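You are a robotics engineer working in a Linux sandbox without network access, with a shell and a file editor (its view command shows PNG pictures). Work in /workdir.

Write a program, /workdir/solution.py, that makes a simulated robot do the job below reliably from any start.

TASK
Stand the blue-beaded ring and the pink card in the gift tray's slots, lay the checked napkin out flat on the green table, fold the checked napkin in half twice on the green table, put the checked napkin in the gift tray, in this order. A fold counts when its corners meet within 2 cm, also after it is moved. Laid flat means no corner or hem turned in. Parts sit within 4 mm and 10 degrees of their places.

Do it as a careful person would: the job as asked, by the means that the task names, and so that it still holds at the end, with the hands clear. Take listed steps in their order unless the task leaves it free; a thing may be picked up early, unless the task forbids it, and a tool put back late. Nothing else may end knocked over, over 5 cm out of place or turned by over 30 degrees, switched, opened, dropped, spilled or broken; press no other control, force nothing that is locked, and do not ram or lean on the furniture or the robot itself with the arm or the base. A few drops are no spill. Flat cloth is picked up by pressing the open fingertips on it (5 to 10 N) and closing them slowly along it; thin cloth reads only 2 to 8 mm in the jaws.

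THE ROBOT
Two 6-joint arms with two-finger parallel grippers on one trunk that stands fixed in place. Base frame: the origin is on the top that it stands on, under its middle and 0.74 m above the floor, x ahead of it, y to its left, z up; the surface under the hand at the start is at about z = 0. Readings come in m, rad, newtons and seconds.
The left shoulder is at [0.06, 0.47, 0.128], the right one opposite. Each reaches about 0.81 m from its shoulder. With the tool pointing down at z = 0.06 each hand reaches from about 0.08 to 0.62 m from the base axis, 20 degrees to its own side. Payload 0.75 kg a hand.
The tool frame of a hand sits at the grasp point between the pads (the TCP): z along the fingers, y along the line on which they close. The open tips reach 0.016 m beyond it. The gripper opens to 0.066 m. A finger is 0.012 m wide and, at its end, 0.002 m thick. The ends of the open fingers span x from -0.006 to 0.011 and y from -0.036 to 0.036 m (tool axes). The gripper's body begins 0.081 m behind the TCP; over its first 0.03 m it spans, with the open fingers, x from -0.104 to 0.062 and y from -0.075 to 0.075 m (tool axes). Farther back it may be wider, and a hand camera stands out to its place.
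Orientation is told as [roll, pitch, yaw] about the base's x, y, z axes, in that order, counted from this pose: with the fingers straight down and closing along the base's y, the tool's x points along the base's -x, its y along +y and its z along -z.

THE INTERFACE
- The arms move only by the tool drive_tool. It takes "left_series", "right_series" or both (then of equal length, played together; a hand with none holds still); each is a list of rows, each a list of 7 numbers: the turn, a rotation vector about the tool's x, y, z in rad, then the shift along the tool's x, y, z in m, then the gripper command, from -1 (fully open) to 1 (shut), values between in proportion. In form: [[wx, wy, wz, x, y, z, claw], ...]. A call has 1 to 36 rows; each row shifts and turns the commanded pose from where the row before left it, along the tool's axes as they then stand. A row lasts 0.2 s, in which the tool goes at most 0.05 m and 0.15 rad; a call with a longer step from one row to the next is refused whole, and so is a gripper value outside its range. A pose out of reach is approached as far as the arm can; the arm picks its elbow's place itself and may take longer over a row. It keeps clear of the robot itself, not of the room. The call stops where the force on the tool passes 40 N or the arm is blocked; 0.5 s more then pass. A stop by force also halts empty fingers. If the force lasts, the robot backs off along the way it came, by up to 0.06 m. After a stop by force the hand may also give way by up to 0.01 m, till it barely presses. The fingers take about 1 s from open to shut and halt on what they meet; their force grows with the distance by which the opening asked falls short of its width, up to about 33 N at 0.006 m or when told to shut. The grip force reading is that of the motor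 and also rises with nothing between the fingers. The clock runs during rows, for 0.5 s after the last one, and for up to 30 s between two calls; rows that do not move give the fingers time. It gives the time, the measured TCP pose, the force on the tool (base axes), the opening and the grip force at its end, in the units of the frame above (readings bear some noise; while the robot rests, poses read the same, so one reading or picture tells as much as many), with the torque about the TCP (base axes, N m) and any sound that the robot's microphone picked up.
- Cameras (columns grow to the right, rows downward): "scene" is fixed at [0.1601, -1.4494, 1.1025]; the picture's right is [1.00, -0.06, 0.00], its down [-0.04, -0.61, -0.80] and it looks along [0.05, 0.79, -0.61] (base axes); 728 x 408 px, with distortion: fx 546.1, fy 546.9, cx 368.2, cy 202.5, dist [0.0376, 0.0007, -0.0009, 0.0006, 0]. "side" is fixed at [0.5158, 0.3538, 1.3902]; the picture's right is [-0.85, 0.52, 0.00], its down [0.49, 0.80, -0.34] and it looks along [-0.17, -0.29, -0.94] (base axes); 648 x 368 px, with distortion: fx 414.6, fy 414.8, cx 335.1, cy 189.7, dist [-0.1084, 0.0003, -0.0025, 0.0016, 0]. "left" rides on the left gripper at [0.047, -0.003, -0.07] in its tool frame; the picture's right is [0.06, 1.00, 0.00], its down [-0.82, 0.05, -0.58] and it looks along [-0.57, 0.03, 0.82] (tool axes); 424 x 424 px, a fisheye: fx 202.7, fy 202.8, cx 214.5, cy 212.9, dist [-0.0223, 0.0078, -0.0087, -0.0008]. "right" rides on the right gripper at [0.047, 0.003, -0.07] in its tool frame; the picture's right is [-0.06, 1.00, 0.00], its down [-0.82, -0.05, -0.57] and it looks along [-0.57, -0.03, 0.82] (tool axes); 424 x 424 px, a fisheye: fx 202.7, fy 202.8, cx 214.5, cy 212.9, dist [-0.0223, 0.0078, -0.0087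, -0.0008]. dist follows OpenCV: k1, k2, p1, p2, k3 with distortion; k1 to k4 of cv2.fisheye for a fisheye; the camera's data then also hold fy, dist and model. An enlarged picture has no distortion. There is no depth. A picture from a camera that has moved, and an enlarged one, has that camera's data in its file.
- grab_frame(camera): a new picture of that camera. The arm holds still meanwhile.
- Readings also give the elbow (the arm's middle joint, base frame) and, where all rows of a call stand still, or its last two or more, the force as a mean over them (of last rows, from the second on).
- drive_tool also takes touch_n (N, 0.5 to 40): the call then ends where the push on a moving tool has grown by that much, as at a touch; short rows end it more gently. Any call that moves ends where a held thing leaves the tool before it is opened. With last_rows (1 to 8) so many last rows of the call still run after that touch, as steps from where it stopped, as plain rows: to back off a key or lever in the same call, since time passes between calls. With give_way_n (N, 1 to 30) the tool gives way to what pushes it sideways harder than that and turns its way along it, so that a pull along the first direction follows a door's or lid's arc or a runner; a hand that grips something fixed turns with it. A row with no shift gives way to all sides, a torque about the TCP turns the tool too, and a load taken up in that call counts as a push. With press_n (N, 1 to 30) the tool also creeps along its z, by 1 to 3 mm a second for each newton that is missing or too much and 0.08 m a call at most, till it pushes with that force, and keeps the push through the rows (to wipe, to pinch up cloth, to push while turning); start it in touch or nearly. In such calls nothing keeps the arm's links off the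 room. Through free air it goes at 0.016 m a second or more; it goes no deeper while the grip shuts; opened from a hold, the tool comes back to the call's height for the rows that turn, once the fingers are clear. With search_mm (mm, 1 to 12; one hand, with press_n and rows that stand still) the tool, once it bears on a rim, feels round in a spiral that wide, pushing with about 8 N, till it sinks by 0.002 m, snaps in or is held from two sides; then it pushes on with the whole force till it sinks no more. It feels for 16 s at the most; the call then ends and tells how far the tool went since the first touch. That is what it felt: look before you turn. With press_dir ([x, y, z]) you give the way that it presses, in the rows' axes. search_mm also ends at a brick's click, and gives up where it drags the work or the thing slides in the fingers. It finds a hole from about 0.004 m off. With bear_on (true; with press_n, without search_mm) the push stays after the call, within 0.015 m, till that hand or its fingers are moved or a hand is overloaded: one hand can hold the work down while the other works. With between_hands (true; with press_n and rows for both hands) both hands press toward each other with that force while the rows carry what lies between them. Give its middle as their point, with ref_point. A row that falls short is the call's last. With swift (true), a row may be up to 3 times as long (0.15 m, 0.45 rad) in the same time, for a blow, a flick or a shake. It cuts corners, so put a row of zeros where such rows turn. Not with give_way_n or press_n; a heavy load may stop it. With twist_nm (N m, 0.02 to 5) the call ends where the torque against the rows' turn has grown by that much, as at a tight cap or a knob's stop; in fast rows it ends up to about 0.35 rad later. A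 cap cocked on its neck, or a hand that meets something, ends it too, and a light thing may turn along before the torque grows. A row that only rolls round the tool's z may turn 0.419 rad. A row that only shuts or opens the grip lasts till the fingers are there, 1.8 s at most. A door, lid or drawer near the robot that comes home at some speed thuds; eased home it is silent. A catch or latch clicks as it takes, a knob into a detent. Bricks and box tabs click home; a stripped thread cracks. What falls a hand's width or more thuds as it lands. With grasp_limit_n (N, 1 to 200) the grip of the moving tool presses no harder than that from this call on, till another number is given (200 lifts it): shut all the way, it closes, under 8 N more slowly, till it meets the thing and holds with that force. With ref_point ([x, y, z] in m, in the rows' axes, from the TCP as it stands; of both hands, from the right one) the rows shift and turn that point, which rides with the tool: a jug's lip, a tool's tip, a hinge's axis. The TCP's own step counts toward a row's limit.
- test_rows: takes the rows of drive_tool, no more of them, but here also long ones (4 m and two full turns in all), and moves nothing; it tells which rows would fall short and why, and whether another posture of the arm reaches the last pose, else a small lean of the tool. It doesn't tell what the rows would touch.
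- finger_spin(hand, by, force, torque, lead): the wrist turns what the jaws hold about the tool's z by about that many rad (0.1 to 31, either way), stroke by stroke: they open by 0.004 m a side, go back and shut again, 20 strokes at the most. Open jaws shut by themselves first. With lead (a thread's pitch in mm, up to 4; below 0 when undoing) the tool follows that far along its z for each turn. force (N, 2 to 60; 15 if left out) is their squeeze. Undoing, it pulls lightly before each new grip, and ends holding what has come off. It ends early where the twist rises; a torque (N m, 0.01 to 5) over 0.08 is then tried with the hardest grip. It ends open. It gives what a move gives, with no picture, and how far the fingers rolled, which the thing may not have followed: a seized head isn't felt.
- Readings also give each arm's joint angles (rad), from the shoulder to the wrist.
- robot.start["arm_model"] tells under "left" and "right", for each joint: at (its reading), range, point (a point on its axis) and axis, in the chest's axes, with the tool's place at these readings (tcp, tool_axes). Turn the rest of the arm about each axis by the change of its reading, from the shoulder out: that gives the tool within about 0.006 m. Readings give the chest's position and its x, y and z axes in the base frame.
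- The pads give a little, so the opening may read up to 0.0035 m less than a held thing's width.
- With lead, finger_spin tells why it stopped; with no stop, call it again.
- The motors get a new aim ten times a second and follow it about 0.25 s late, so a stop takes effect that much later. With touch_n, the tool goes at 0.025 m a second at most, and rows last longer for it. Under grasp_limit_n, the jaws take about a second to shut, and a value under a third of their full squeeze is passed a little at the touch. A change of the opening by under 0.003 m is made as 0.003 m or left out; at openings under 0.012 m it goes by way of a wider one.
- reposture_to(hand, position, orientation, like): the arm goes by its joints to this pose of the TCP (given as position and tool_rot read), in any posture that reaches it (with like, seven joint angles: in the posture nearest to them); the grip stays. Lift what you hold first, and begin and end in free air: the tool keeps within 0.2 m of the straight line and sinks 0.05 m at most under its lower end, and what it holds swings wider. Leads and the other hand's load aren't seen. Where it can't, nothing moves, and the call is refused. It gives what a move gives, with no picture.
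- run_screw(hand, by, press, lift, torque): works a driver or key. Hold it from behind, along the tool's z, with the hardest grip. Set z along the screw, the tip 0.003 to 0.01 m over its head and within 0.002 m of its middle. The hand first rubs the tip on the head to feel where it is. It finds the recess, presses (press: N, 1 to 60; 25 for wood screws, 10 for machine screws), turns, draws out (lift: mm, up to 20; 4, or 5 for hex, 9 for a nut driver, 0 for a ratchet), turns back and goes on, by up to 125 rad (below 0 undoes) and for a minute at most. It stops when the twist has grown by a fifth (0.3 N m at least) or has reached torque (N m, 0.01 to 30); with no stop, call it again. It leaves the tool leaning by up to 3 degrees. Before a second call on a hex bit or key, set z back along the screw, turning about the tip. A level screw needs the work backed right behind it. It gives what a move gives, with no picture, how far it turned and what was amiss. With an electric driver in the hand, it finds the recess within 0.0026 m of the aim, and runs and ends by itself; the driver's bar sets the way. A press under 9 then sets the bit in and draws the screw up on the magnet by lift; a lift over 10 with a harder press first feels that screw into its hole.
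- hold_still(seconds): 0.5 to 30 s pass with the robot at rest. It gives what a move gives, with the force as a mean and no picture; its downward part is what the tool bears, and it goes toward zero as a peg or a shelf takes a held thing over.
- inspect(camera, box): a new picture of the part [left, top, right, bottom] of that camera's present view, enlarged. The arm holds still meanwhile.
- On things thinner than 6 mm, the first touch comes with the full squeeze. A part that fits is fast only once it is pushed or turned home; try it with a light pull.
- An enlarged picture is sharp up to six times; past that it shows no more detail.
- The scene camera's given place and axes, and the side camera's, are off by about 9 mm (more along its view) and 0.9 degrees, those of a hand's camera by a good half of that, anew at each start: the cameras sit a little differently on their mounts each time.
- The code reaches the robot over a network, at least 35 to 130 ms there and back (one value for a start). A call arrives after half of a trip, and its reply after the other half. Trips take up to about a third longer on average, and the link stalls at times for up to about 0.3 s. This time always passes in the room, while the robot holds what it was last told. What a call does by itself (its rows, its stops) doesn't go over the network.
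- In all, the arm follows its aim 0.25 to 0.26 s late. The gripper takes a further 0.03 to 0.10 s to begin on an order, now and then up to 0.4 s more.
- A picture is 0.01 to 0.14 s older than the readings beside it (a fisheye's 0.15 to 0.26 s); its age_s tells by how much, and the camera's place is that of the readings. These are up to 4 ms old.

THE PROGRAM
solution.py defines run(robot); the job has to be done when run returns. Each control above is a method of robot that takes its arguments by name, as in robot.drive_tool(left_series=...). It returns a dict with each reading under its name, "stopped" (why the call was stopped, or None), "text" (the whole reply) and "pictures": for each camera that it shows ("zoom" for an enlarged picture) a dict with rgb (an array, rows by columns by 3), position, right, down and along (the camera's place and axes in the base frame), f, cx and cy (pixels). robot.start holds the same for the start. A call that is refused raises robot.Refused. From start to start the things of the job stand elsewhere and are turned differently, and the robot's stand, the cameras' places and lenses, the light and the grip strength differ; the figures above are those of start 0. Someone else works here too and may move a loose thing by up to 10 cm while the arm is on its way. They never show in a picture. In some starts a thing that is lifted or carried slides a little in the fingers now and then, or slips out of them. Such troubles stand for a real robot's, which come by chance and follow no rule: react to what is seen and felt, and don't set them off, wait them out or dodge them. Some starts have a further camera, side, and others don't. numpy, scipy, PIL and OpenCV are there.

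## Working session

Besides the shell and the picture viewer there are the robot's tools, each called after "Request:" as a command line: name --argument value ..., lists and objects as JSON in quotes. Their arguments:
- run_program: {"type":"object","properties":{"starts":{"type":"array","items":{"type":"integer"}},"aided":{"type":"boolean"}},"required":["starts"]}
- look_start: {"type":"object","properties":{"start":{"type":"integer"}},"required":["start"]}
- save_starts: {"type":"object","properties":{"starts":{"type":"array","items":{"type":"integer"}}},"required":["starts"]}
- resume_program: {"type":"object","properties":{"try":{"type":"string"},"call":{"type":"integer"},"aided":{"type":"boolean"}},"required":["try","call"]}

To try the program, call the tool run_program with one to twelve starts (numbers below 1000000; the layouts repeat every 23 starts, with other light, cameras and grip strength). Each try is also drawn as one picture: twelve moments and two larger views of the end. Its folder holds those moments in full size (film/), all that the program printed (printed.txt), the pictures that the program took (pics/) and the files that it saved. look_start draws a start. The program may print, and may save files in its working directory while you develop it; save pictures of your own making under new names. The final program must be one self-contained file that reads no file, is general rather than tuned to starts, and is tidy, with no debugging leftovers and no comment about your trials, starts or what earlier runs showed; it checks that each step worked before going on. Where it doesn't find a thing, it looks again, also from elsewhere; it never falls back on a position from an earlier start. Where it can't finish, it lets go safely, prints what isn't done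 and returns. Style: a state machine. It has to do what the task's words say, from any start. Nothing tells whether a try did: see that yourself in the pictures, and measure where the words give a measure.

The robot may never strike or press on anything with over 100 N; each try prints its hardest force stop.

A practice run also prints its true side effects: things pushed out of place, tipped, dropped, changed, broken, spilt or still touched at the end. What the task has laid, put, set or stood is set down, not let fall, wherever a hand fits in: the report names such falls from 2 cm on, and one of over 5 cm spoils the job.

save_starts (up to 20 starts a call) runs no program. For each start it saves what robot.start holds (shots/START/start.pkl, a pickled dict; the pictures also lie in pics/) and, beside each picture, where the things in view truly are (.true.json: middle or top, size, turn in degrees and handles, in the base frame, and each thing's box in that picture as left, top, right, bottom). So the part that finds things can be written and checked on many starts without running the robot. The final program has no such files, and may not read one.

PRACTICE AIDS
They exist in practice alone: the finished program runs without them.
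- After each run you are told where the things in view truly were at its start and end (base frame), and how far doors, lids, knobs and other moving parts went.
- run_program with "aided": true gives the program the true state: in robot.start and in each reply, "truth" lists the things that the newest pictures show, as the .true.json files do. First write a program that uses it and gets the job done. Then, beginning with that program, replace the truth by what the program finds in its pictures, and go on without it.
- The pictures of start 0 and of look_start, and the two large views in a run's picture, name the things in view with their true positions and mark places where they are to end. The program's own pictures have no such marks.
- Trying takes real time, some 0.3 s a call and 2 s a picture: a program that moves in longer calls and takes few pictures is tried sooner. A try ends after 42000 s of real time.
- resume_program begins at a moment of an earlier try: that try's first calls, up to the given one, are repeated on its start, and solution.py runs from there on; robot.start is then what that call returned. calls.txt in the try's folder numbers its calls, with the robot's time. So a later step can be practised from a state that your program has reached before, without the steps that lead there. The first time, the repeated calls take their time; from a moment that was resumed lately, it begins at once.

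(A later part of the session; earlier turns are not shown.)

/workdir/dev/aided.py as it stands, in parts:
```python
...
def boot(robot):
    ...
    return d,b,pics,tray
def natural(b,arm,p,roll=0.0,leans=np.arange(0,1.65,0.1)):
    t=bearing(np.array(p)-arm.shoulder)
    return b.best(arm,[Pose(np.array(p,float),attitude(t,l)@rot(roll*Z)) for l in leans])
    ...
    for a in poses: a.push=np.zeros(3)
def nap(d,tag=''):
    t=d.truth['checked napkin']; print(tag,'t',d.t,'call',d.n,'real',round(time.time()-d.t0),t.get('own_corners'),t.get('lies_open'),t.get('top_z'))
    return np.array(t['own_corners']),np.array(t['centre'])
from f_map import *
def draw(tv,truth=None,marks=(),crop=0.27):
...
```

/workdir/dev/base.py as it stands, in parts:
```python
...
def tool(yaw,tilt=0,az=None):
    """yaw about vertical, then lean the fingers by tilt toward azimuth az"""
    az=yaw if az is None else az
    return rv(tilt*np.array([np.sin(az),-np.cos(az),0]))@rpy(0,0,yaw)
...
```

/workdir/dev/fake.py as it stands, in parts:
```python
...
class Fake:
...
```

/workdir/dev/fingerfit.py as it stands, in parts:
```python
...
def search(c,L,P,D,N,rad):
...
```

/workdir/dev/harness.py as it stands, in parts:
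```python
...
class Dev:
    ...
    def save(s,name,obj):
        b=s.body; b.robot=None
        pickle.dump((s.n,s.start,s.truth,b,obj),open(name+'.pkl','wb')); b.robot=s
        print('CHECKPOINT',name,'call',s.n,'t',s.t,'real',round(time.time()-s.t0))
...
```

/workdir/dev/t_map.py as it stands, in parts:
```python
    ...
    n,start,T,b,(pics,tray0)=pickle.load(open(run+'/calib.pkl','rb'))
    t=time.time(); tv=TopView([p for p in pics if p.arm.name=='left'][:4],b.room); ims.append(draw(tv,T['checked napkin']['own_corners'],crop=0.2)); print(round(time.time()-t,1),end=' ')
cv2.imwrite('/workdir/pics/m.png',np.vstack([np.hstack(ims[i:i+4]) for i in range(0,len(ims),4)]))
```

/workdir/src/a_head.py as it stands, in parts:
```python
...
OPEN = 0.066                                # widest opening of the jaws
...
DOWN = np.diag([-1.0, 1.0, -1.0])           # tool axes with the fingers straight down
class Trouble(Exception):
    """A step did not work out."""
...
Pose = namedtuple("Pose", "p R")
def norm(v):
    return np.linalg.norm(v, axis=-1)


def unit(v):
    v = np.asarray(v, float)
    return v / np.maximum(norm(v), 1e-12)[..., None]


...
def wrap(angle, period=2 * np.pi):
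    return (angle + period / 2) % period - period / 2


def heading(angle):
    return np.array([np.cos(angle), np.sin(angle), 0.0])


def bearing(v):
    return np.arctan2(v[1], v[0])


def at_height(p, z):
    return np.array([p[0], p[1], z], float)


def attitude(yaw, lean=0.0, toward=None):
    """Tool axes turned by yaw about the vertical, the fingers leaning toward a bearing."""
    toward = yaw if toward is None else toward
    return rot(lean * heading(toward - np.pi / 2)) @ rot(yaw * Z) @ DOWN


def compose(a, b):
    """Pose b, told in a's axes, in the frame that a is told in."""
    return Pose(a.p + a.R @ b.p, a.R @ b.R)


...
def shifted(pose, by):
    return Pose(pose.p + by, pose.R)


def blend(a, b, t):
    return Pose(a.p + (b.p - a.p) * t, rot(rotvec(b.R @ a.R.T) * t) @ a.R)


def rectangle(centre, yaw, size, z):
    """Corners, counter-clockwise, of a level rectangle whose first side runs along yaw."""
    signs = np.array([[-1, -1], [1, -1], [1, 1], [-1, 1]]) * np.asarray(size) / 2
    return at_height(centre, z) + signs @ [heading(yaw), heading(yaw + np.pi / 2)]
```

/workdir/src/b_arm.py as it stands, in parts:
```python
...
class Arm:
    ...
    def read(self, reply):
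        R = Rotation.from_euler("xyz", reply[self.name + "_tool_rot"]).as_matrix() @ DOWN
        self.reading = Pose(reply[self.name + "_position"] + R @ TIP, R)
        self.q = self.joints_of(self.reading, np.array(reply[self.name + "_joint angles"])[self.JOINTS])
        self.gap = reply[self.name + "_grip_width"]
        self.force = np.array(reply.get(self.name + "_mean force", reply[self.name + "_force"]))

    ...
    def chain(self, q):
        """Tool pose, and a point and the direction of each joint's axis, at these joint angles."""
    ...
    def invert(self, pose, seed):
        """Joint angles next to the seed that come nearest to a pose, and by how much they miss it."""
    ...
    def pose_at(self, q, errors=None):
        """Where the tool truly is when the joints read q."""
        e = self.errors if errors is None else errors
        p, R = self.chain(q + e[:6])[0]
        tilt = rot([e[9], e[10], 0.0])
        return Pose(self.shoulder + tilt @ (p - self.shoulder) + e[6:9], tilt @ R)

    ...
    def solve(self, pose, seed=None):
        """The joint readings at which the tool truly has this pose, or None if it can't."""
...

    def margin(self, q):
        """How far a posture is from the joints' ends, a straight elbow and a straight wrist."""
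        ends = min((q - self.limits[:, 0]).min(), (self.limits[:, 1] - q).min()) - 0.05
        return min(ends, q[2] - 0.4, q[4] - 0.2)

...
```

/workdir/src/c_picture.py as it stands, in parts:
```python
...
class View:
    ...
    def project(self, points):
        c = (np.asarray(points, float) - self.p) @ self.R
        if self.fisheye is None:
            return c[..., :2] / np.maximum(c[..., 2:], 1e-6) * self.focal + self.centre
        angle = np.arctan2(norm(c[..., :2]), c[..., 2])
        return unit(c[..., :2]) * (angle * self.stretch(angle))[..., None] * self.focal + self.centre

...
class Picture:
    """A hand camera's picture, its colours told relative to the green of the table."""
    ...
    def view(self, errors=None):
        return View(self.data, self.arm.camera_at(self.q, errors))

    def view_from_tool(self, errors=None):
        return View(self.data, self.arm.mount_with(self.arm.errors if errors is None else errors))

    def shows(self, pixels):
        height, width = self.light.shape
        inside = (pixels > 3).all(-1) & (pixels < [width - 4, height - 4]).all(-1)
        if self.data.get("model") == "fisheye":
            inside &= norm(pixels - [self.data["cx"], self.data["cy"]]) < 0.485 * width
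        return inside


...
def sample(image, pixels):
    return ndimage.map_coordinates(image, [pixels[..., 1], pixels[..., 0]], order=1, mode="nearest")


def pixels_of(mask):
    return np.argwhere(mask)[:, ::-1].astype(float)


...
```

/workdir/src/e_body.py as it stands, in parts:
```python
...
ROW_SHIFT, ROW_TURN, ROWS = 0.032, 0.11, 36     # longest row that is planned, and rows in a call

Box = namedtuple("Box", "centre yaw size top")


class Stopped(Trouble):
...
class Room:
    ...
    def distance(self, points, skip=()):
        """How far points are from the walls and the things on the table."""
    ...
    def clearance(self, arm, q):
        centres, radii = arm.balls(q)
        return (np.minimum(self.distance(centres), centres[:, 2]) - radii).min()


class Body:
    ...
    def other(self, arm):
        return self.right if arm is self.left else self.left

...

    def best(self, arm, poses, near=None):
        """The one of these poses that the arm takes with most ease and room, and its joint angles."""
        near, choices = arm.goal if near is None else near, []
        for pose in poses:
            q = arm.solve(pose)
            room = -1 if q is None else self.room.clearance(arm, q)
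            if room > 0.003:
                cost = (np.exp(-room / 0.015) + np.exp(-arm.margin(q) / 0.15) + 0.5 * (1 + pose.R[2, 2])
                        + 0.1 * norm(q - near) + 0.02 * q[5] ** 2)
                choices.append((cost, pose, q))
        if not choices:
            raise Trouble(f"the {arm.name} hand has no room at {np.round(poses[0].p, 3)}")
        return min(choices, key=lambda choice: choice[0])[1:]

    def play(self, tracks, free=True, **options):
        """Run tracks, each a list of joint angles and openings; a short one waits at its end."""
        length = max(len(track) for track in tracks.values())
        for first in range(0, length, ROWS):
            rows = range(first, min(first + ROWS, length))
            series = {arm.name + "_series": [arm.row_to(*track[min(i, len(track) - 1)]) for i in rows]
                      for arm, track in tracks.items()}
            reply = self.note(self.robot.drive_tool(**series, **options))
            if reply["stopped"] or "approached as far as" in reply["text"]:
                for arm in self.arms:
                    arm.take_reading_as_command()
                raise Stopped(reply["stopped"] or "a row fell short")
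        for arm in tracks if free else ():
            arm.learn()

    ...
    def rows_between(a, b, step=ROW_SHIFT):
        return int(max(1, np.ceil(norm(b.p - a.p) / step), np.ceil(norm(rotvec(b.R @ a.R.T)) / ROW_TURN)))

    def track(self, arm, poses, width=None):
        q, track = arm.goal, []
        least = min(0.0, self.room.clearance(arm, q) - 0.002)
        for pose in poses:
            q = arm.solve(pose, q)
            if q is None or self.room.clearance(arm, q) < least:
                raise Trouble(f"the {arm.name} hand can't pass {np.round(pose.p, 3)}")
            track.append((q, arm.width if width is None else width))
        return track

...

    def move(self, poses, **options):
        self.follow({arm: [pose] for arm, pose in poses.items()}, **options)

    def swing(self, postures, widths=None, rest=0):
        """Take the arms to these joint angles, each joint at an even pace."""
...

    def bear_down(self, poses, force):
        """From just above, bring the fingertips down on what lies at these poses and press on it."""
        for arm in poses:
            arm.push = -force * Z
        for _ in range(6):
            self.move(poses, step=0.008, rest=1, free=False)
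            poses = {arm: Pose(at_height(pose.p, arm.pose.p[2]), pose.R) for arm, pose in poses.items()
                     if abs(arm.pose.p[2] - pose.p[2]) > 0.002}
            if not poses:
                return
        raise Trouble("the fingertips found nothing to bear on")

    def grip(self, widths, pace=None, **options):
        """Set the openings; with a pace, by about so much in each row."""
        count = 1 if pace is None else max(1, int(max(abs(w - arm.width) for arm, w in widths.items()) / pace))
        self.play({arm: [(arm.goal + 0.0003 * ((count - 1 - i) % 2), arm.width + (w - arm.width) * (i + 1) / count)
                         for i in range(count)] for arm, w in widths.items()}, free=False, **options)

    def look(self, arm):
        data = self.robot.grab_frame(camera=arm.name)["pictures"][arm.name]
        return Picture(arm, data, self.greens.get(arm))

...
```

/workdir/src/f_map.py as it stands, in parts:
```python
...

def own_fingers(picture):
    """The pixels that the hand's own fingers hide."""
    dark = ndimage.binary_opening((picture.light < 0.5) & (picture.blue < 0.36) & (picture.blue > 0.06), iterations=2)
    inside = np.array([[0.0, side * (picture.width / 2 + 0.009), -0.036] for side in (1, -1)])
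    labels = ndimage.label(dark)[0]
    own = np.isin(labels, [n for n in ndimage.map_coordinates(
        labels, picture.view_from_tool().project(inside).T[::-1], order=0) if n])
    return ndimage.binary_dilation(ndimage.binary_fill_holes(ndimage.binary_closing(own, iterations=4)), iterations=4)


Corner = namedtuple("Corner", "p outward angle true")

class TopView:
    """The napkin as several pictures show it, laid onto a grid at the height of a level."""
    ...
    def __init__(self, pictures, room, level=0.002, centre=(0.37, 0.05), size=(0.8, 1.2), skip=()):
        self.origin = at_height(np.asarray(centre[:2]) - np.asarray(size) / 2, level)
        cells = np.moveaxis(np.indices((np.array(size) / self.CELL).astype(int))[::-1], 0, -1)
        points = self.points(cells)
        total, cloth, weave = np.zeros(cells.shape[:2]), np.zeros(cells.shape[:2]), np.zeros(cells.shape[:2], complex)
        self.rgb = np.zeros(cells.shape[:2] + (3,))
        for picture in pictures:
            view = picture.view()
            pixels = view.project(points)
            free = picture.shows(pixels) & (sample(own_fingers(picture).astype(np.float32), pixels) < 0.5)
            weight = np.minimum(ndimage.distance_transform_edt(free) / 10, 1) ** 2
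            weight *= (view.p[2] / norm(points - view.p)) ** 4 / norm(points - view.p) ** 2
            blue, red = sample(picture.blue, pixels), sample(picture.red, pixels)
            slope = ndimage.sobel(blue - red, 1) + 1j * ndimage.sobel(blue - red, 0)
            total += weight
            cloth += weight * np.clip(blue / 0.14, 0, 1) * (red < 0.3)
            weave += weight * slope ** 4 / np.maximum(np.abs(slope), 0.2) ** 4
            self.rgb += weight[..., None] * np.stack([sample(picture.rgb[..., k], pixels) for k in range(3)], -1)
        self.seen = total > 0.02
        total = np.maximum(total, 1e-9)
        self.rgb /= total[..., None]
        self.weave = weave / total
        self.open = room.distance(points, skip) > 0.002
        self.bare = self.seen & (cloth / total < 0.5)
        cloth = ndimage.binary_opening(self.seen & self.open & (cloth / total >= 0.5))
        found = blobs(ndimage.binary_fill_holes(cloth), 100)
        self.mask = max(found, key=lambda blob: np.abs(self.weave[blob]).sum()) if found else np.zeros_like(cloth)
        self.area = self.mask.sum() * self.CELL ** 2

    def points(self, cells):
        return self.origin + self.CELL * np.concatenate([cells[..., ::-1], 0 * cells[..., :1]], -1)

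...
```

View /workdir/pics/m.png

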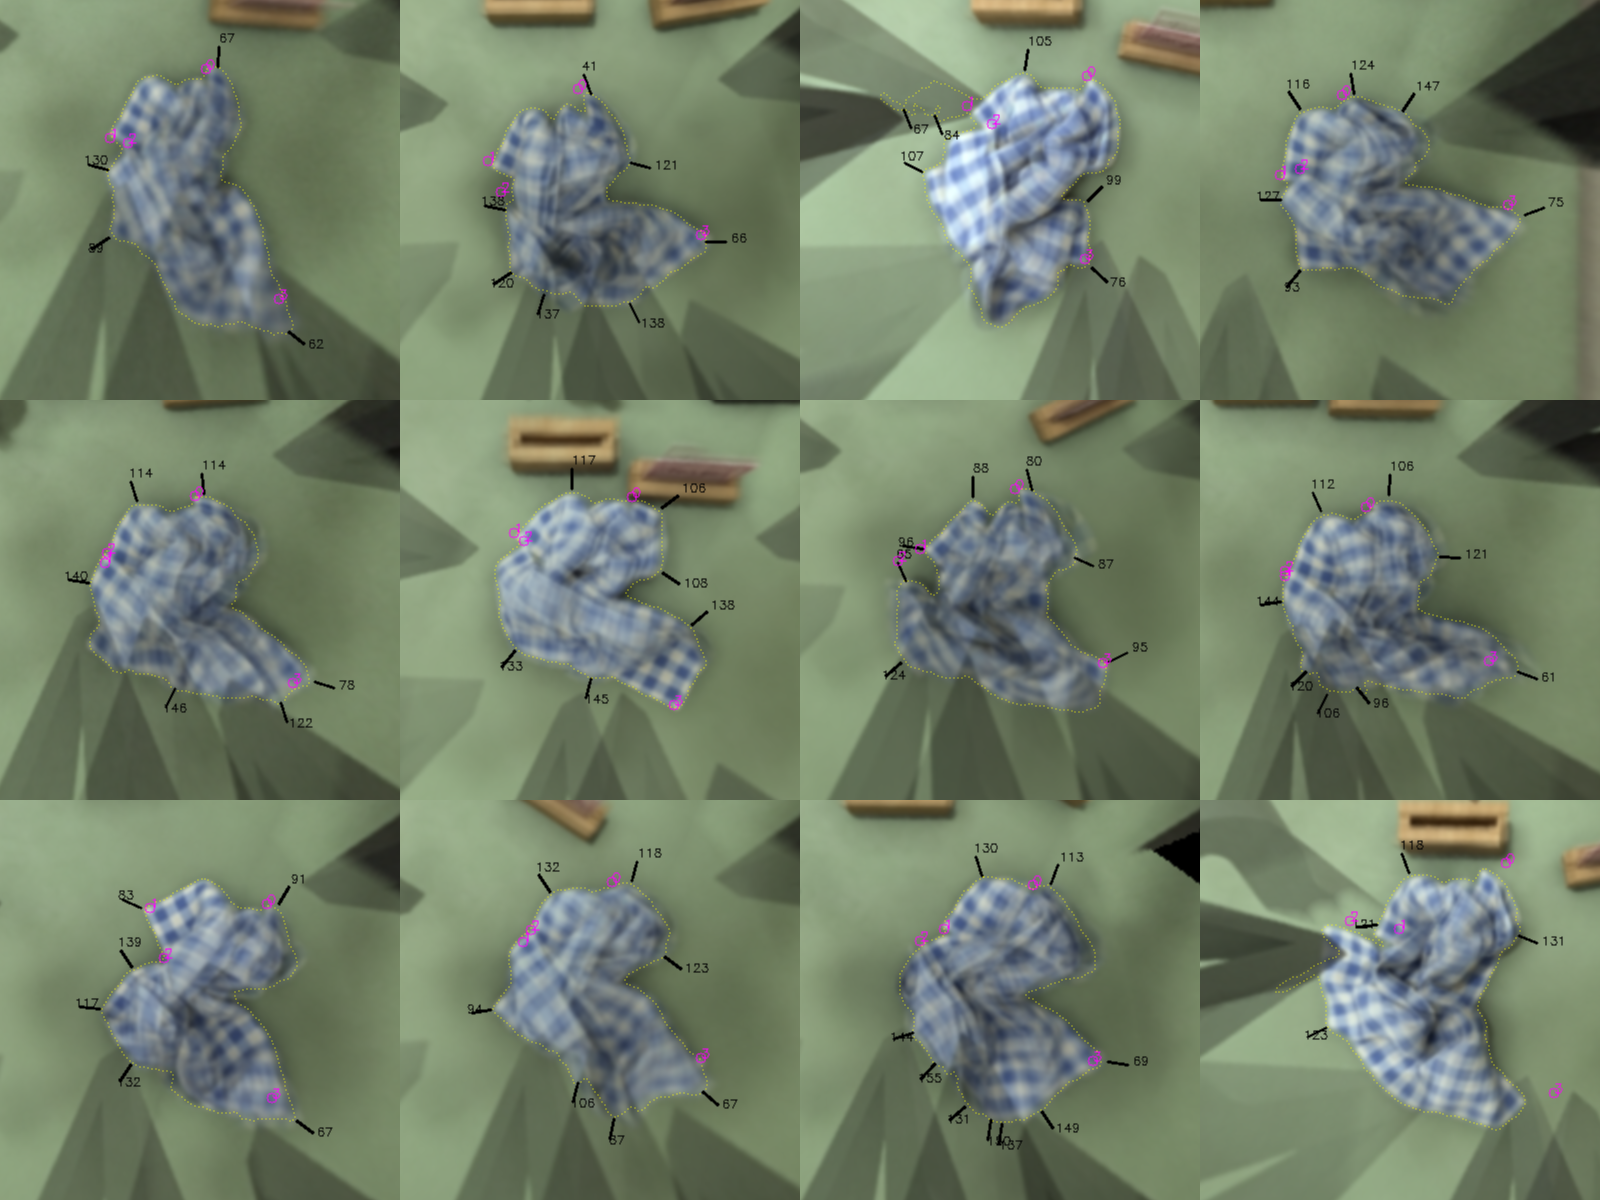

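```bash
cd /workdir; cat > dev/t_fing.py <<'EOF'
import sys; sys.path[:0]=['/workdir/dev']
from aided import *
ims=[]
for run in sys.argv[1:]:
    n,start,T,b,(pics,tray0)=pickle.load(open(run+'/calib.pkl','rb'))
    for a in b.arms:
        P=[p for p in pics if p.arm is a]; p=P[0]
        m=ndimage.binary_erosion(np.percentile([q.light for q in P],80,axis=0)<0.45,iterations=3)&p.shows(np.moveaxis(np.indices(p.light.shape)[::-1],0,-1))
        inside=np.array([[0.0, side * (p.width / 2 + 0.009), -0.036] for side in (1, -1)]); u=p.view_from_tool().project(inside)
        print(run[-7:],a.name,*[np.percentile(v[m],[2,50,98]).round(2) for v in(p.light,p.red,p.blue)],u.round().ravel(),sample(p.light,u).round(2))
EOF
python3 dev/t_fing.py runs/007_start{1,3,4,5,7,8}
```

```text
_start1 left [0.12 0.22 0.32] [0.03 0.11 0.19] [-0.08  0.02  0.13] [331. 254.  98. 242.] [0.26 0.19]
_start1 right [0.09 0.19 0.35] [0.06 0.15 0.21] [-0.07  0.02  0.07] [335. 224.  97. 235.] [0.23 0.34]
_start3 left [0.1  0.18 0.34] [0.04 0.11 0.15] [-0.03  0.02  0.15] [325. 232. 111. 223.] [0.24 0.19]
_start3 right [0.09 0.19 0.33] [0.03 0.12 0.19] [-0.05  0.04  0.12] [348. 227. 121. 238.] [0.34 0.22]
_start4 left [0.16 0.27 0.4 ] [0.1  0.15 0.2 ] [0.01 0.1  0.21] [328. 238.  88. 226.] [0.29 0.21]
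_start4 right [0.11 0.21 0.38] [0.07 0.14 0.21] [0.01 0.07 0.13] [333. 216.  96. 227.] [0.33 0.6 ]
_start5 left [0.1  0.2  0.31] [0.04 0.11 0.19] [-0.04  0.04  0.17] [321. 243.  93. 233.] [0.22 0.19]
_start5 right [0.11 0.19 0.33] [0.07 0.15 0.18] [-0.02  0.05  0.15] [321. 221. 109. 231.] [0.22 0.4 ]
_start7 left [0.12 0.21 0.32] [0.05 0.12 0.19] [-0.05  0.03  0.14] [328. 244. 100. 235.] [0.22 0.2 ]
_start7 right [0.1  0.2  0.35] [0.05 0.11 0.16] [-0.01  0.04  0.14] [331. 222. 109. 234.] [0.22 0.22]
_start8 left [0.13 0.22 0.35] [0.07 0.13 0.17] [-0.01  0.05  0.15] [332. 237. 105. 226.] [0.34 0.21]
_start8 right [0.1  0.2  0.36] [0.06 0.13 0.19] [-0.    0.05  0.1 ] [327. 230.  89. 241.] [0.24 0.23]
```

```bash
cd /workdir; python3 - <<'EOF'
p='src/f_map.py'; s=open(p).read()
i=s.index("def own_fingers"); j=s.index("Corner = ")
s=s[:i]+'''def in_sight(picture, points):
    """Which points lie in a picture and are hidden neither by its hand's fingers nor by its body."""
    hand, camera = picture.arm.pose_at(picture.q), picture.view_from_tool().p
    rays = unit((points - hand.p) @ hand.R - camera)
    free = picture.shows(picture.view().project(points)) & (rays[..., 2] > 0.15)
    for mirror in (np.array([1, 1, 1]), np.array([1, -1, 1])):
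        front, outer, back, inner = ((np.array(p) + Y * picture.width / 2) * mirror - camera for p in (
            [0.005, 0.001, 0.001], [0.018, 0.02, -0.041], [-0.005, 0.0, 0.0], [-0.02, 0.003, -0.046]))
        sides = unit([np.cross(outer, front), np.cross(front, back), np.cross(back, inner)]) * mirror[1]
        free &= (rays @ sides.T).max(-1) > 0.025
    return free


'''+s[j:]
s=s.replace("free = picture.shows(pixels) & (sample(own_fingers(picture).astype(np.float32), pixels) < 0.5)","free = in_sight(picture, points)")
open(p,'w').write(s)
EOF
cat > dev/t_fing.py <<'EOF'
import sys; sys.path[:0]=['/workdir/dev']
from aided import *
ims=[]
for run in sys.argv[1:]:
    n,start,T,b,(pics,tray0)=pickle.load(open(run+'/calib.pkl','rb'))
    for p in pics[:2]:
        px=np.moveaxis(np.indices(p.light.shape)[::-1],0,-1); v=p.view(); m=in_sight(p,v.p+v.rays(px))
        im=p.data['rgb'][...,::-1].copy(); im[~m,2]=200; ims.append(im)
cv2.imwrite('/workdir/pics/m.png',np.hstack(ims))
EOF
python3 dev/t_fing.py runs/007_start{4,18}
```

```text
(no output)
```

View /workdir/pics/m.png

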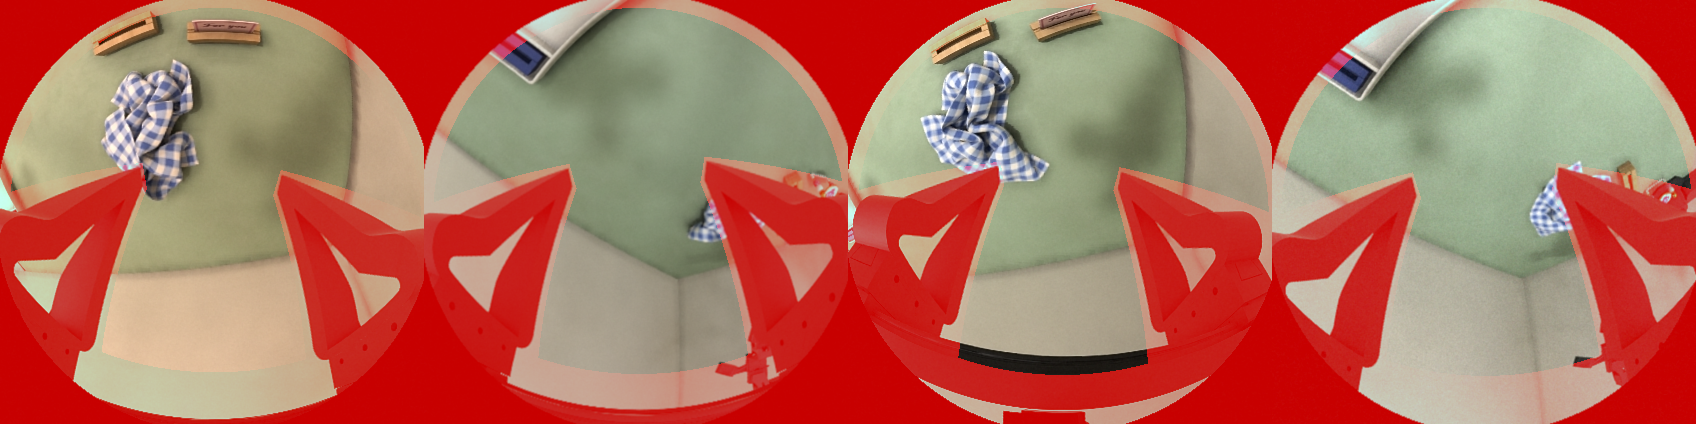

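```bash
cd /workdir; sed -i 's/(rays\[..., 2\] > 0.15)/(rays[..., 2] > 0.35)/' src/f_map.py; sed -i "s/\[p for p in pics if p.arm.name=='left'\]\[:4\]/[p for p in pics if p.arm.name=='left'][3:4]/" dev/t_map.py; python3 dev/t_map.py runs/007_start{1,3,4,5,7,8,9,10}
```

```text
0.7 0.5 0.5 0.5 0.5 0.5 0.5 0.5 
```

View /workdir/pics/m.png

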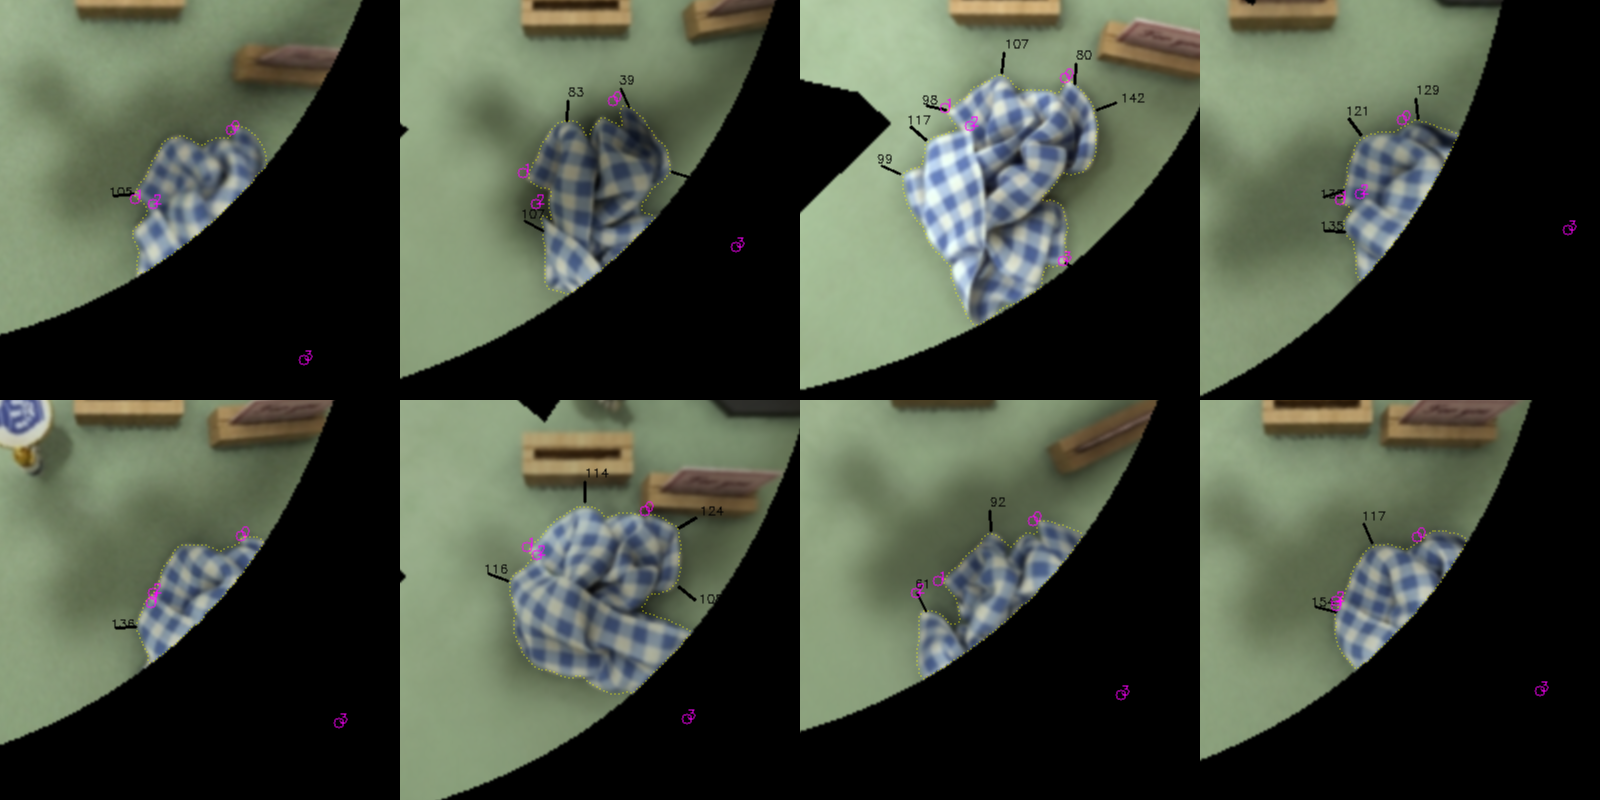

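```bash
cd /workdir; python3 - <<'EOF'
p='src/a_head.py'; s=open(p).read()
s=s.replace('''def compose(a, b):''','''def yaw_of(R):
    """The yaw that attitude() takes to give these axes."""
    M = R @ DOWN
    return np.arctan2(M[1, 0] - M[0, 1], M[0, 0] + M[1, 1])


def compose(a, b):''')
open(p,'w').write(s)
p='src/b_arm.py'; s=open(p).read()
s=s.replace('''    def margin(self, q):''','''    def upright(self, tip, yaw):
        """The pose at a point that leans outward no more than the arm needs to reach it."""
        upper, fore, hand = norm(np.diff([self.shoulder, self.points[2], self.points[4], self.tool.p], axis=0))
        out, leans = tip - self.shoulder, np.arange(0, 1.75, 0.02)
        far, high = norm(out[:2]) - hand * np.sin(leans), out[2] + hand * np.cos(leans)
        span = np.hypot(far, high)
        dip = np.arccos(np.clip((span ** 2 + fore ** 2 - upper ** 2) / (2 * span * fore), -1, 1))
        bend = np.pi / 2 - leans + np.arctan2(high, far) - dip
        strain = np.maximum(span - upper - fore + 0.036, 0) * 30 + np.maximum(bend - self.limits[4, 1] + 0.2, 0)
        return Pose(np.asarray(tip, float), attitude(yaw, leans[np.argmin(strain + 0.3 * leans)], bearing(out)))

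    def margin(self, q):''')
open(p,'w').write(s)

p='src/e_body.py'; s=open(p).read()
i=s.index("    def best("); j=s.index("    def play(")
s=s[:i]+'''    def ranked(self, arm, poses, costs=None):
        """Those poses that the arm has reach and room for, with their cost and joint angles, easiest first."""
        choices = []
        for pose, cost in zip(poses, np.zeros(len(poses)) if costs is None else costs):
            q = arm.solve(pose)
            room = -1 if q is None else self.room.clearance(arm, q)
            if room > 0.003:
                cost += (np.exp(-room / 0.015) + np.exp(-arm.margin(q) / 0.15) + 0.5 * (1 + pose.R[2, 2])
                         + 0.05 * norm(q - arm.goal) + 0.03 * q[5] ** 2)
                choices.append(Choice(cost, pose, q))
        return sorted(choices, key=lambda choice: choice.cost)

'''+s[j:]
s=s.replace('''Box = namedtuple("Box", "centre yaw size top")
''','''Box = namedtuple("Box", "centre yaw size top")
Choice = namedtuple("Choice", "cost pose q")
''')
i=s.index("    def track("); j=s.index("    def move(")
s=s[:i]+'''    def plan(self, paths, starts, step=ROW_SHIFT):
        """Joint angles, row by row, that take the hands in straight lines through equally long lists of poses."""
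        corners = {arm: [arm.pose_at(starts[arm])] + list(path) for arm, path in paths.items()}
        counts = [max(self.rows_between(*corner[k:k + 2], step) for corner in corners.values())
                  for k in range(min(len(path) for path in paths.values()))]
        plans = {}
        for arm, corner in corners.items():
            q, plans[arm] = starts[arm], []
            least = min(0.0, self.room.clearance(arm, q) - 0.002)
            for k, count in enumerate(counts):
                for pose in (blend(*corner[k:k + 2], (i + 1) / count) for i in range(count)):
                    q = arm.solve(pose, q)
                    if q is None or self.room.clearance(arm, q) < least:
                        raise Trouble(f"the {arm.name} hand can't pass {np.round(pose.p, 3)}")
                    plans[arm].append(q)
        return plans

    def follow(self, paths, step=ROW_SHIFT, widths=None, rest=0, **options):
        plans = self.plan(paths, {arm: arm.goal for arm in paths}, step)
        self.play({arm: [(q, (widths or {}).get(arm, arm.width)) for q in plan + plan[-1:] * rest]
                   for arm, plan in plans.items()}, **options)

'''+s[j:]
i=s.index("    def bear_down("); j=s.index("    def grip(")
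s=s[:i]+'''    def bear_down(self, poses, force):
        """From just above, bring the fingertips down on what lies at these poses and press on it."""
        for arm in poses:
            arm.push = -force * Z
        self.move(poses, step=0.008, rest=1, free=False)
        for _ in range(5):
            off = [arm for arm in poses if not -0.0015 < arm.pose.p[2] - arm.aim.p[2] < 0.0025]
            if not off:
                return
            for arm in off:
                arm.goal = arm.invert(shifted(arm.chain(arm.goal)[0], (arm.pose.p - arm.aim.p) * Z), arm.goal)[0]
            self.play({arm: [(arm.goal, arm.width)] * 2 for arm in off}, free=False)
        raise Trouble("the fingertips found nothing to bear on")

'''+s[j:]
open(p,'w').write(s)
EOF
cat > src/g_cloth.py <<'EOF'
from f_map import *

# ---------------------------------------------------------------------------- handling the napkin

SIDE = 0.34                 # of the napkin
BITE, BITE_WIDTH = 0.026, 0.036     # how far inside a corner it is pinched, and the jaws' opening for that
HOVER = 0.09


def overview(body, centre):
    """Look at the table round a point with both hands."""
    postures = {}
    for arm in body.arms:
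        poses, costs = [], []
        for out, aside, z in itertools.product((0, 0.05, 0.1, 0.17, 0.25, 0.35), (0.14, 0.2), (0.3, 0.34)):
            near = at_height(centre, z) + arm.side * aside * Y
            tip = near + out * unit(at_height(arm.shoulder - near, 0))
            aim = at_height(centre, 0) + arm.side * 0.05 * Y - tip
            poses.append(Pose(tip, attitude(bearing(tip - arm.shoulder), np.arctan2(norm(aim[:2]), z), bearing(aim))))
            costs.append(2 * norm(aim[:2]))
        postures[arm] = body.ranked(arm, poses, costs)[0].q
    body.swing(postures, widths={arm: OPEN for arm in body.arms}, rest=1)
    return [body.look(arm) for arm in body.arms]


def pinch_choices(body, arm, corner, bite=BITE, askew=(0, 0.3, -0.3, 0.6, -0.6)):
    """Poses that pinch a corner across its middle line, both fingertips level."""
    tip = corner.p - bite * corner.outward
    ways = [(bearing(corner.outward) + half + turn, lean, abs(turn)) for half in (0, np.pi) for turn in askew
            for lean in np.arange(-0.75, 0.76, 0.15) * np.sign(np.cos(bearing(corner.outward) + half + turn - bearing(tip - arm.shoulder)))
            if lean * np.cos(bearing(corner.outward) + half + turn - bearing(tip - arm.shoulder)) > -1e-6 or norm((tip - arm.shoulder)[:2]) < 0.45]
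    return body.ranked(arm, [Pose(tip, attitude(yaw, lean)) for yaw, lean, _ in ways], [0.5 * w[2] for w in ways])


def hovering(arm, pose, height=HOVER):
    above = shifted(pose, height * Z)
    return above if arm.solve(above) is not None else arm.upright(above.p, yaw_of(pose.R))


def pinch(body, poses, width=BITE_WIDTH, force=5):
    """Pinch the cloth up at these poses; tells whether every hand has got it."""
    body.swing({arm: arm.solve(hovering(arm, pose)) for arm, pose in poses.items()}, widths=dict.fromkeys(poses, width))
    body.move({arm: shifted(pose, 0.02 * Z) for arm, pose in poses.items()}, rest=1)
    body.bear_down(poses, force)
    print(' press', [((a.pose.p - P.p) * 1e3).round(1).tolist() for a, P in poses.items()], [a.force[2] for a in poses])
    body.grip(dict.fromkeys(poses, 0.0), pace=0.006)
    print(' shut', [a.gap for a in poses])
    for arm in poses:
        arm.push = np.zeros(3)
    return all(arm.gap > 0.0007 for arm in poses)


def let_go(body, arms, width=BITE_WIDTH):
    body.grip(dict.fromkeys(arms, width), pace=0.012)
    body.move({arm: hovering(arm, arm.aim) for arm in arms})


def carried(ways, spacing=0.08):
    """Upright poses along equally long lists of points and yaws, one list for each arm."""
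    paths = {arm: [] for arm in ways}
    for k in range(len(next(iter(ways.values()))) - 1):
        count = int(max(norm(way[k + 1][0] - way[k][0]) for way in ways.values()) / spacing) + 1
        for arm, way in ways.items():
            (a, u), (b, v) = way[k:k + 2]
            paths[arm] += [arm.upright(a + (b - a) * t, u + (v - u) * t) for t in np.arange(1, count + 1) / count]
    return paths


def trail_way(body, arm, pose, outward):
    """Points and yaws that lift the napkin by one corner and trail it out across the middle of the table."""
    best = None
    for x, y, angle in itertools.product(np.arange(0.48, 0.6, 0.02), np.arange(0.14, 0.3, 0.02), (0.8, 0.95, 1.1)):
        end, along = np.array([x, arm.side * y, 0.008]), heading(arm.side * angle)
        covered = end - np.outer([0, 0.15, 0.15, 0.32, 0.32, 0.42], along) + np.outer(
            [0, 0.06, -0.06, 0.11, -0.11, 0], np.cross(Z, along))
        cost = (20 * max(0.02 - body.room.distance(covered).min(), 0) + max(norm((end - arm.shoulder)[:2]) - 0.5, 0)
                + max(norm((end - 0.32 * along - body.other(arm).shoulder)[:2]) - 0.5, 0)
                + 3 * max(norm((end - 0.38 * along - arm.shoulder)[:2]) - 0.62, 0))
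        if best is None or cost < best[0]:
            best = cost, end, along
    _, end, along = best
    yaw = yaw_of(pose.R)
    last = yaw + wrap(bearing(along) - bearing(outward))
    top = at_height(end - 0.38 * along, 0.44)
    over = at_height(pose.p - 0.1 * outward, 0.3)
    return [(pose.p, yaw), (over, yaw), (at_height((over + top) / 2, 0.5) + 0.04 * X, (yaw + last) / 2), (top, last),
            (at_height(end - 0.2 * along, 0.2), last), (at_height(end - 0.05 * along, 0.04), last), (end, last)]


def spread_place(body):
    """The middle of a free square that both hands reach with ease."""
    x, y = np.meshgrid(np.arange(0.3, 0.56, 0.005), np.arange(-0.1, 0.1, 0.005))
    centres = np.c_[x.ravel(), y.ravel(), np.zeros(x.size)]
    corners = rectangle(np.zeros(2), 0.0, (SIDE, SIDE), 0.0)
    rim = np.linspace(corners, np.roll(corners, 1, 0), 15).reshape(-1, 3)
    room = body.room.distance(centres[:, None] + rim).min(1)
    cost = 30 * np.maximum(0.012 - room, 0) + 2 * np.maximum(0.035 - room, 0) + norm(centres - [0.36, 0, 0])
    return centres[np.argmin(cost)]


def spread_ways(body, poses, middle):
    """Points and yaws that lift the napkin between both hands and lay it down behind them."""
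    left, right = (poses[arm].p for arm in body.arms)
    turn = wrap(np.pi / 2 - bearing(left - right))
    toward = np.sign(np.cross(middle - right, left - right)[2]) * X
    half, place = norm(left - right) / 2, spread_place(body)
    edge = place - (SIDE / 2 - 0.02) * toward
    top = np.clip(edge[0] + (SIDE + 0.06) * toward[0], 0.2, 0.66)
    run = np.array([top - edge[0], 0, 0])
    start = (left + right) / 2
    middles = [start, at_height(start, 0.14), at_height(edge + run, SIDE + 0.02), at_height(edge + 0.75 * run, SIDE - 0.06),
               at_height(edge + 0.12 * run, 0.035), at_height(edge, 0.006)]
    middles[1:3] = [middles[1], (middles[1] + middles[2]) / 2 + 0.05 * Z, middles[2]]
    turns = turn * np.array([0, 0.2, 0.6, 1, 1, 1, 1])
    return {arm: [(m + arm.side * half * heading(bearing(left - right) + t), yaw_of(poses[arm].R) + t)
                  for m, t in zip(middles, turns)] for arm in body.arms}


def plan_trail(body, corners):
    for corner in corners:
        for arm in sorted(body.arms, key=lambda arm: norm(corner.p - arm.shoulder)):
            for choice in pinch_choices(body, arm, corner)[:6]:
                path = carried({arm: trail_way(body, arm, choice.pose, corner.outward)})
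                try:
                    body.plan(path, {arm: choice.q}, 0.08)
                    return {arm: choice.pose}, path
                except Trouble as t:
                    print(' no trail', t)
    raise Trouble("no corner of the napkin is within reach")


def plan_spread(body, pair, middle):
    options = []
    for ends in (pair, pair[::-1]):
        turn = abs(wrap(np.pi / 2 - bearing(ends[0].p - ends[1].p)))
        if turn < 1.9:
            choices = [pinch_choices(body, arm, corner)[:4] for arm, corner in zip(body.arms, ends)]
            options += [(a.cost + b.cost + 0.3 * turn, a, b) for a, b in itertools.product(*choices)]
    for _, *choices in sorted(options, key=lambda option: option[0])[:8]:
        poses = {arm: choice.pose for arm, choice in zip(body.arms, choices)}
        paths = carried(spread_ways(body, poses, middle))
        try:
            body.plan(paths, {arm: choice.q for arm, choice in zip(body.arms, choices)}, 0.08)
            return poses, paths
        except Trouble as t:
            print(' no spread', t)
    return None


def corner_pairs(top):
    """Pairs of corners to spread the napkin by, best first."""
    cloth, pairs = top.points(pixels_of(top.mask)), []
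    for a, b in itertools.combinations(top.corners(), 2):
        length = norm(a.p - b.p)
        beside = np.cross(unit(b.p - a.p), cloth - a.p)[:, 2]
        beyond = min((beside > 0).mean(), (beside < 0).mean())
        if 0.75 * SIDE < length < 1.16 * SIDE:
            cost = (8 * abs(length / SIDE - 1) + 4 * beyond + sum(0.5 * abs(c.angle - np.pi / 2) - c.true for c in (a, b)))
            pairs.append((cost, (a, b)))
    return sorted(pairs, key=lambda pair: pair[0])
EOF
python3 - <<'EOF'
p='/workdir/dev/aided.py'; s=open(p).read()
i=s.index("def natural("); j=s.index("def nap(")
s=s[:i]+s[j:]
s=s.replace("from f_map import *","from g_cloth import *")
s+='''
def logged(d,b,tag,pics,marks=(),**k):
    tv=TopView(pics,b.room,**k); C,c=nap(d,tag) if 'own_corners' in d.truth['checked napkin'] else (None,None)
    os.makedirs('v',exist_ok=True); cv2.imwrite(f'v/{d.n:03d}_{tag}_top.png',draw(tv,C,marks))
    b.robot=None; pickle.dump((b,[(p.arm.name,p.data,p.q,p.width) for p in pics],C),open(f'v/{d.n:03d}_{tag}.pkl','wb')); b.robot=d
    return tv
def load_view(f):
    b,P,C=pickle.load(open(f,'rb')); pics=[]
    for name,data,q,w in P:
        a=getattr(b,name); a.q=q; a.gap=w; pics.append(Picture(a,data,b.greens[a]))
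    return b,pics,C
def guarded(go):
    def run(robot):
        try: go(robot)
        except Exception:
            import traceback; traceback.print_exc(file=sys.stdout)
    return run
def startno():
    import re; m=re.search(r'start(\\d+)',os.getcwd()); return int(m.group(1)) if m else 0
'''
open(p,'w').write(s)
EOF
cat > solution.py <<'EOF'
import sys; sys.path.insert(0,'/workdir/dev')
from aided import *
@guarded
def run(robot):
    d,b,pics,tray=boot(robot); L,R=b.arms
    d.save('calib',(pics,tray))
    centre=at_height(d.truth['checked napkin']['centre'],0); fresh=True
    for it in range(5):
        tv=logged(d,b,f'it{it}',overview(b,centre))
        centre=tv.points(pixels_of(tv.mask)).mean(0); corners=tv.corners()
        print('area',round(tv.area,4),[(c.p[:2].round(3).tolist(),int(np.degrees(c.angle)),bool(c.true)) for c in corners])
        d.save(f'it{it}',(tv.area,centre))
        if d.truth['checked napkin']['lies_open']>0.97 or it==4: break
        plan=None
        for cost,pair in corner_pairs(tv)[:3] if it else []:
            plan=plan_spread(b,pair,centre); print('pair',round(cost,2),[c.p[:2].round(3).tolist() for c in pair],plan is not None)
            if plan: break
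        poses,paths=plan or plan_trail(b,sorted(corners,key=lambda c:-norm(c.p-centre)+0.03*c.angle-0.05*c.true))
        if pinch(b,poses):
            try:
                n=len(paths[list(paths)[0]])//2
                b.follow(paths,step=0.03,rest=1); print(' carried',[a.gap for a in poses]); nap(d,'held')
            except Stopped as e: print('stopped',e)
            centre=spread_place(b) if plan else np.array([0.42,0.05,0])
        let_go(b,poses)
    pickle.dump(d.moves,open('moves.pkl','wb'))
EOF
cat > dev/t_plan.py <<'EOF'
import sys; sys.path[:0]=['/workdir/dev']
from aided import *
from fake import Fake
for k in map(int,sys.argv[1:]):
    d,b,pics,tray=boot(Fake(k)); L,R=b.arms; t=time.time()
    C,c=nap(d); overview(b,at_height(c,0)); print('overview',[(a.aim.p.round(2),round(np.arccos(-a.aim.R[2,2]),2)) for a in b.arms])
    cor=Corner(C[3],unit(at_height(C[3]-c,0)),1.5,True)
    poses,paths=plan_trail(b,[cor]); e=paths[L][-1].p; print('trail',e,paths[L][-6].p,round(time.time()-t,1))
    pinch(b,poses); b.follow(paths); let_go(b,poses); overview(b,np.array([0.42,0.05,0])); print('overview',[(a.aim.p.round(2),round(np.arccos(-a.aim.R[2,2]),2)) for a in b.arms])
    print('place',spread_place(b))
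    for s in(1,-1):
        t=time.time(); pair=(Corner(e,heading(0.95),1,1),Corner(e-0.35*heading(0.95+s*0.25),heading(0.95+np.pi+s*0.9),1,1))
        print('spread',s,plan_spread(b,pair,e-0.2*heading(0.95)) is not None,round(time.time()-t,1))
EOF
cd /tmp/dry; python3 /workdir/dev/t_plan.py 1 5 19 2>&1 | cut -c1-170 | uniq | grep -v "^ t \|^\[\|press\|shut"
```

```text
overview [(array([0.35, 0.49, 0.34]), np.float64(0.37)), (array([0.36, 0.01, 0.3 ]), np.float64(0.8))]
trail [0.48  0.2   0.008] [0.3093 0.0242 0.26  ] 0.5
overview [(array([0.42, 0.19, 0.3 ]), np.float64(0.29)), (array([ 0.39, -0.13,  0.3 ]), np.float64(0.41))]
place [0.36 0.   0.  ]
spread 1 True 0.5
spread -1 True 0.5
overview [(array([0.21, 0.51, 0.3 ]), np.float64(0.52)), (array([0.3 , 0.06, 0.3 ]), np.float64(0.81))]
trail [0.48  0.2   0.008] [0.3093 0.0242 0.26  ] 0.7
overview [(array([0.42, 0.19, 0.3 ]), np.float64(0.29)), (array([ 0.39, -0.13,  0.3 ]), np.float64(0.41))]
place [0.36 0.   0.  ]
spread 1 True 0.5
spread -1 True 0.5
overview [(array([0.23, 0.5 , 0.34]), np.float64(0.48)), (array([0.32, 0.04, 0.3 ]), np.float64(0.8))]
trail [0.5   0.22  0.008] [0.3575 0.0207 0.26  ] 0.6
overview [(array([0.42, 0.19, 0.3 ]), np.float64(0.29)), (array([ 0.39, -0.13,  0.3 ]), np.float64(0.41))]
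place [0.34 0.07 0.  ]
spread 1 True 0.5
spread -1 True 0.5
```

```bash
cd /workdir; python3 - <<'EOF'
p='src/g_cloth.py'; s=open(p).read()
s=s.replace('''    corners = rectangle(np.zeros(2), 0.0, (SIDE, SIDE), 0.0)
    rim = np.linspace(corners, np.roll(corners, 1, 0), 15).reshape(-1, 3)
    room = body.room.distance(centres[:, None] + rim).min(1)
''','''    square = np.array(list(itertools.product(*[np.linspace(-SIDE / 2, SIDE / 2, 13)] * 2, [0.0])))
    room = body.room.distance(centres[:, None] + square).min(1)
''')
open(p,'w').write(s)
EOF
cd /tmp/dry; python3 /workdir/dev/t_plan.py 19 2>&1 | cut -c1-170 | uniq | grep -v "^ t \|^\[\|press\|shut\|overview"
```

```text
trail [0.5   0.22  0.008] [0.3575 0.0207 0.26  ] 0.7
place [0.54 0.   0.  ]
spread 1 True 0.7
spread -1 True 0.8
```

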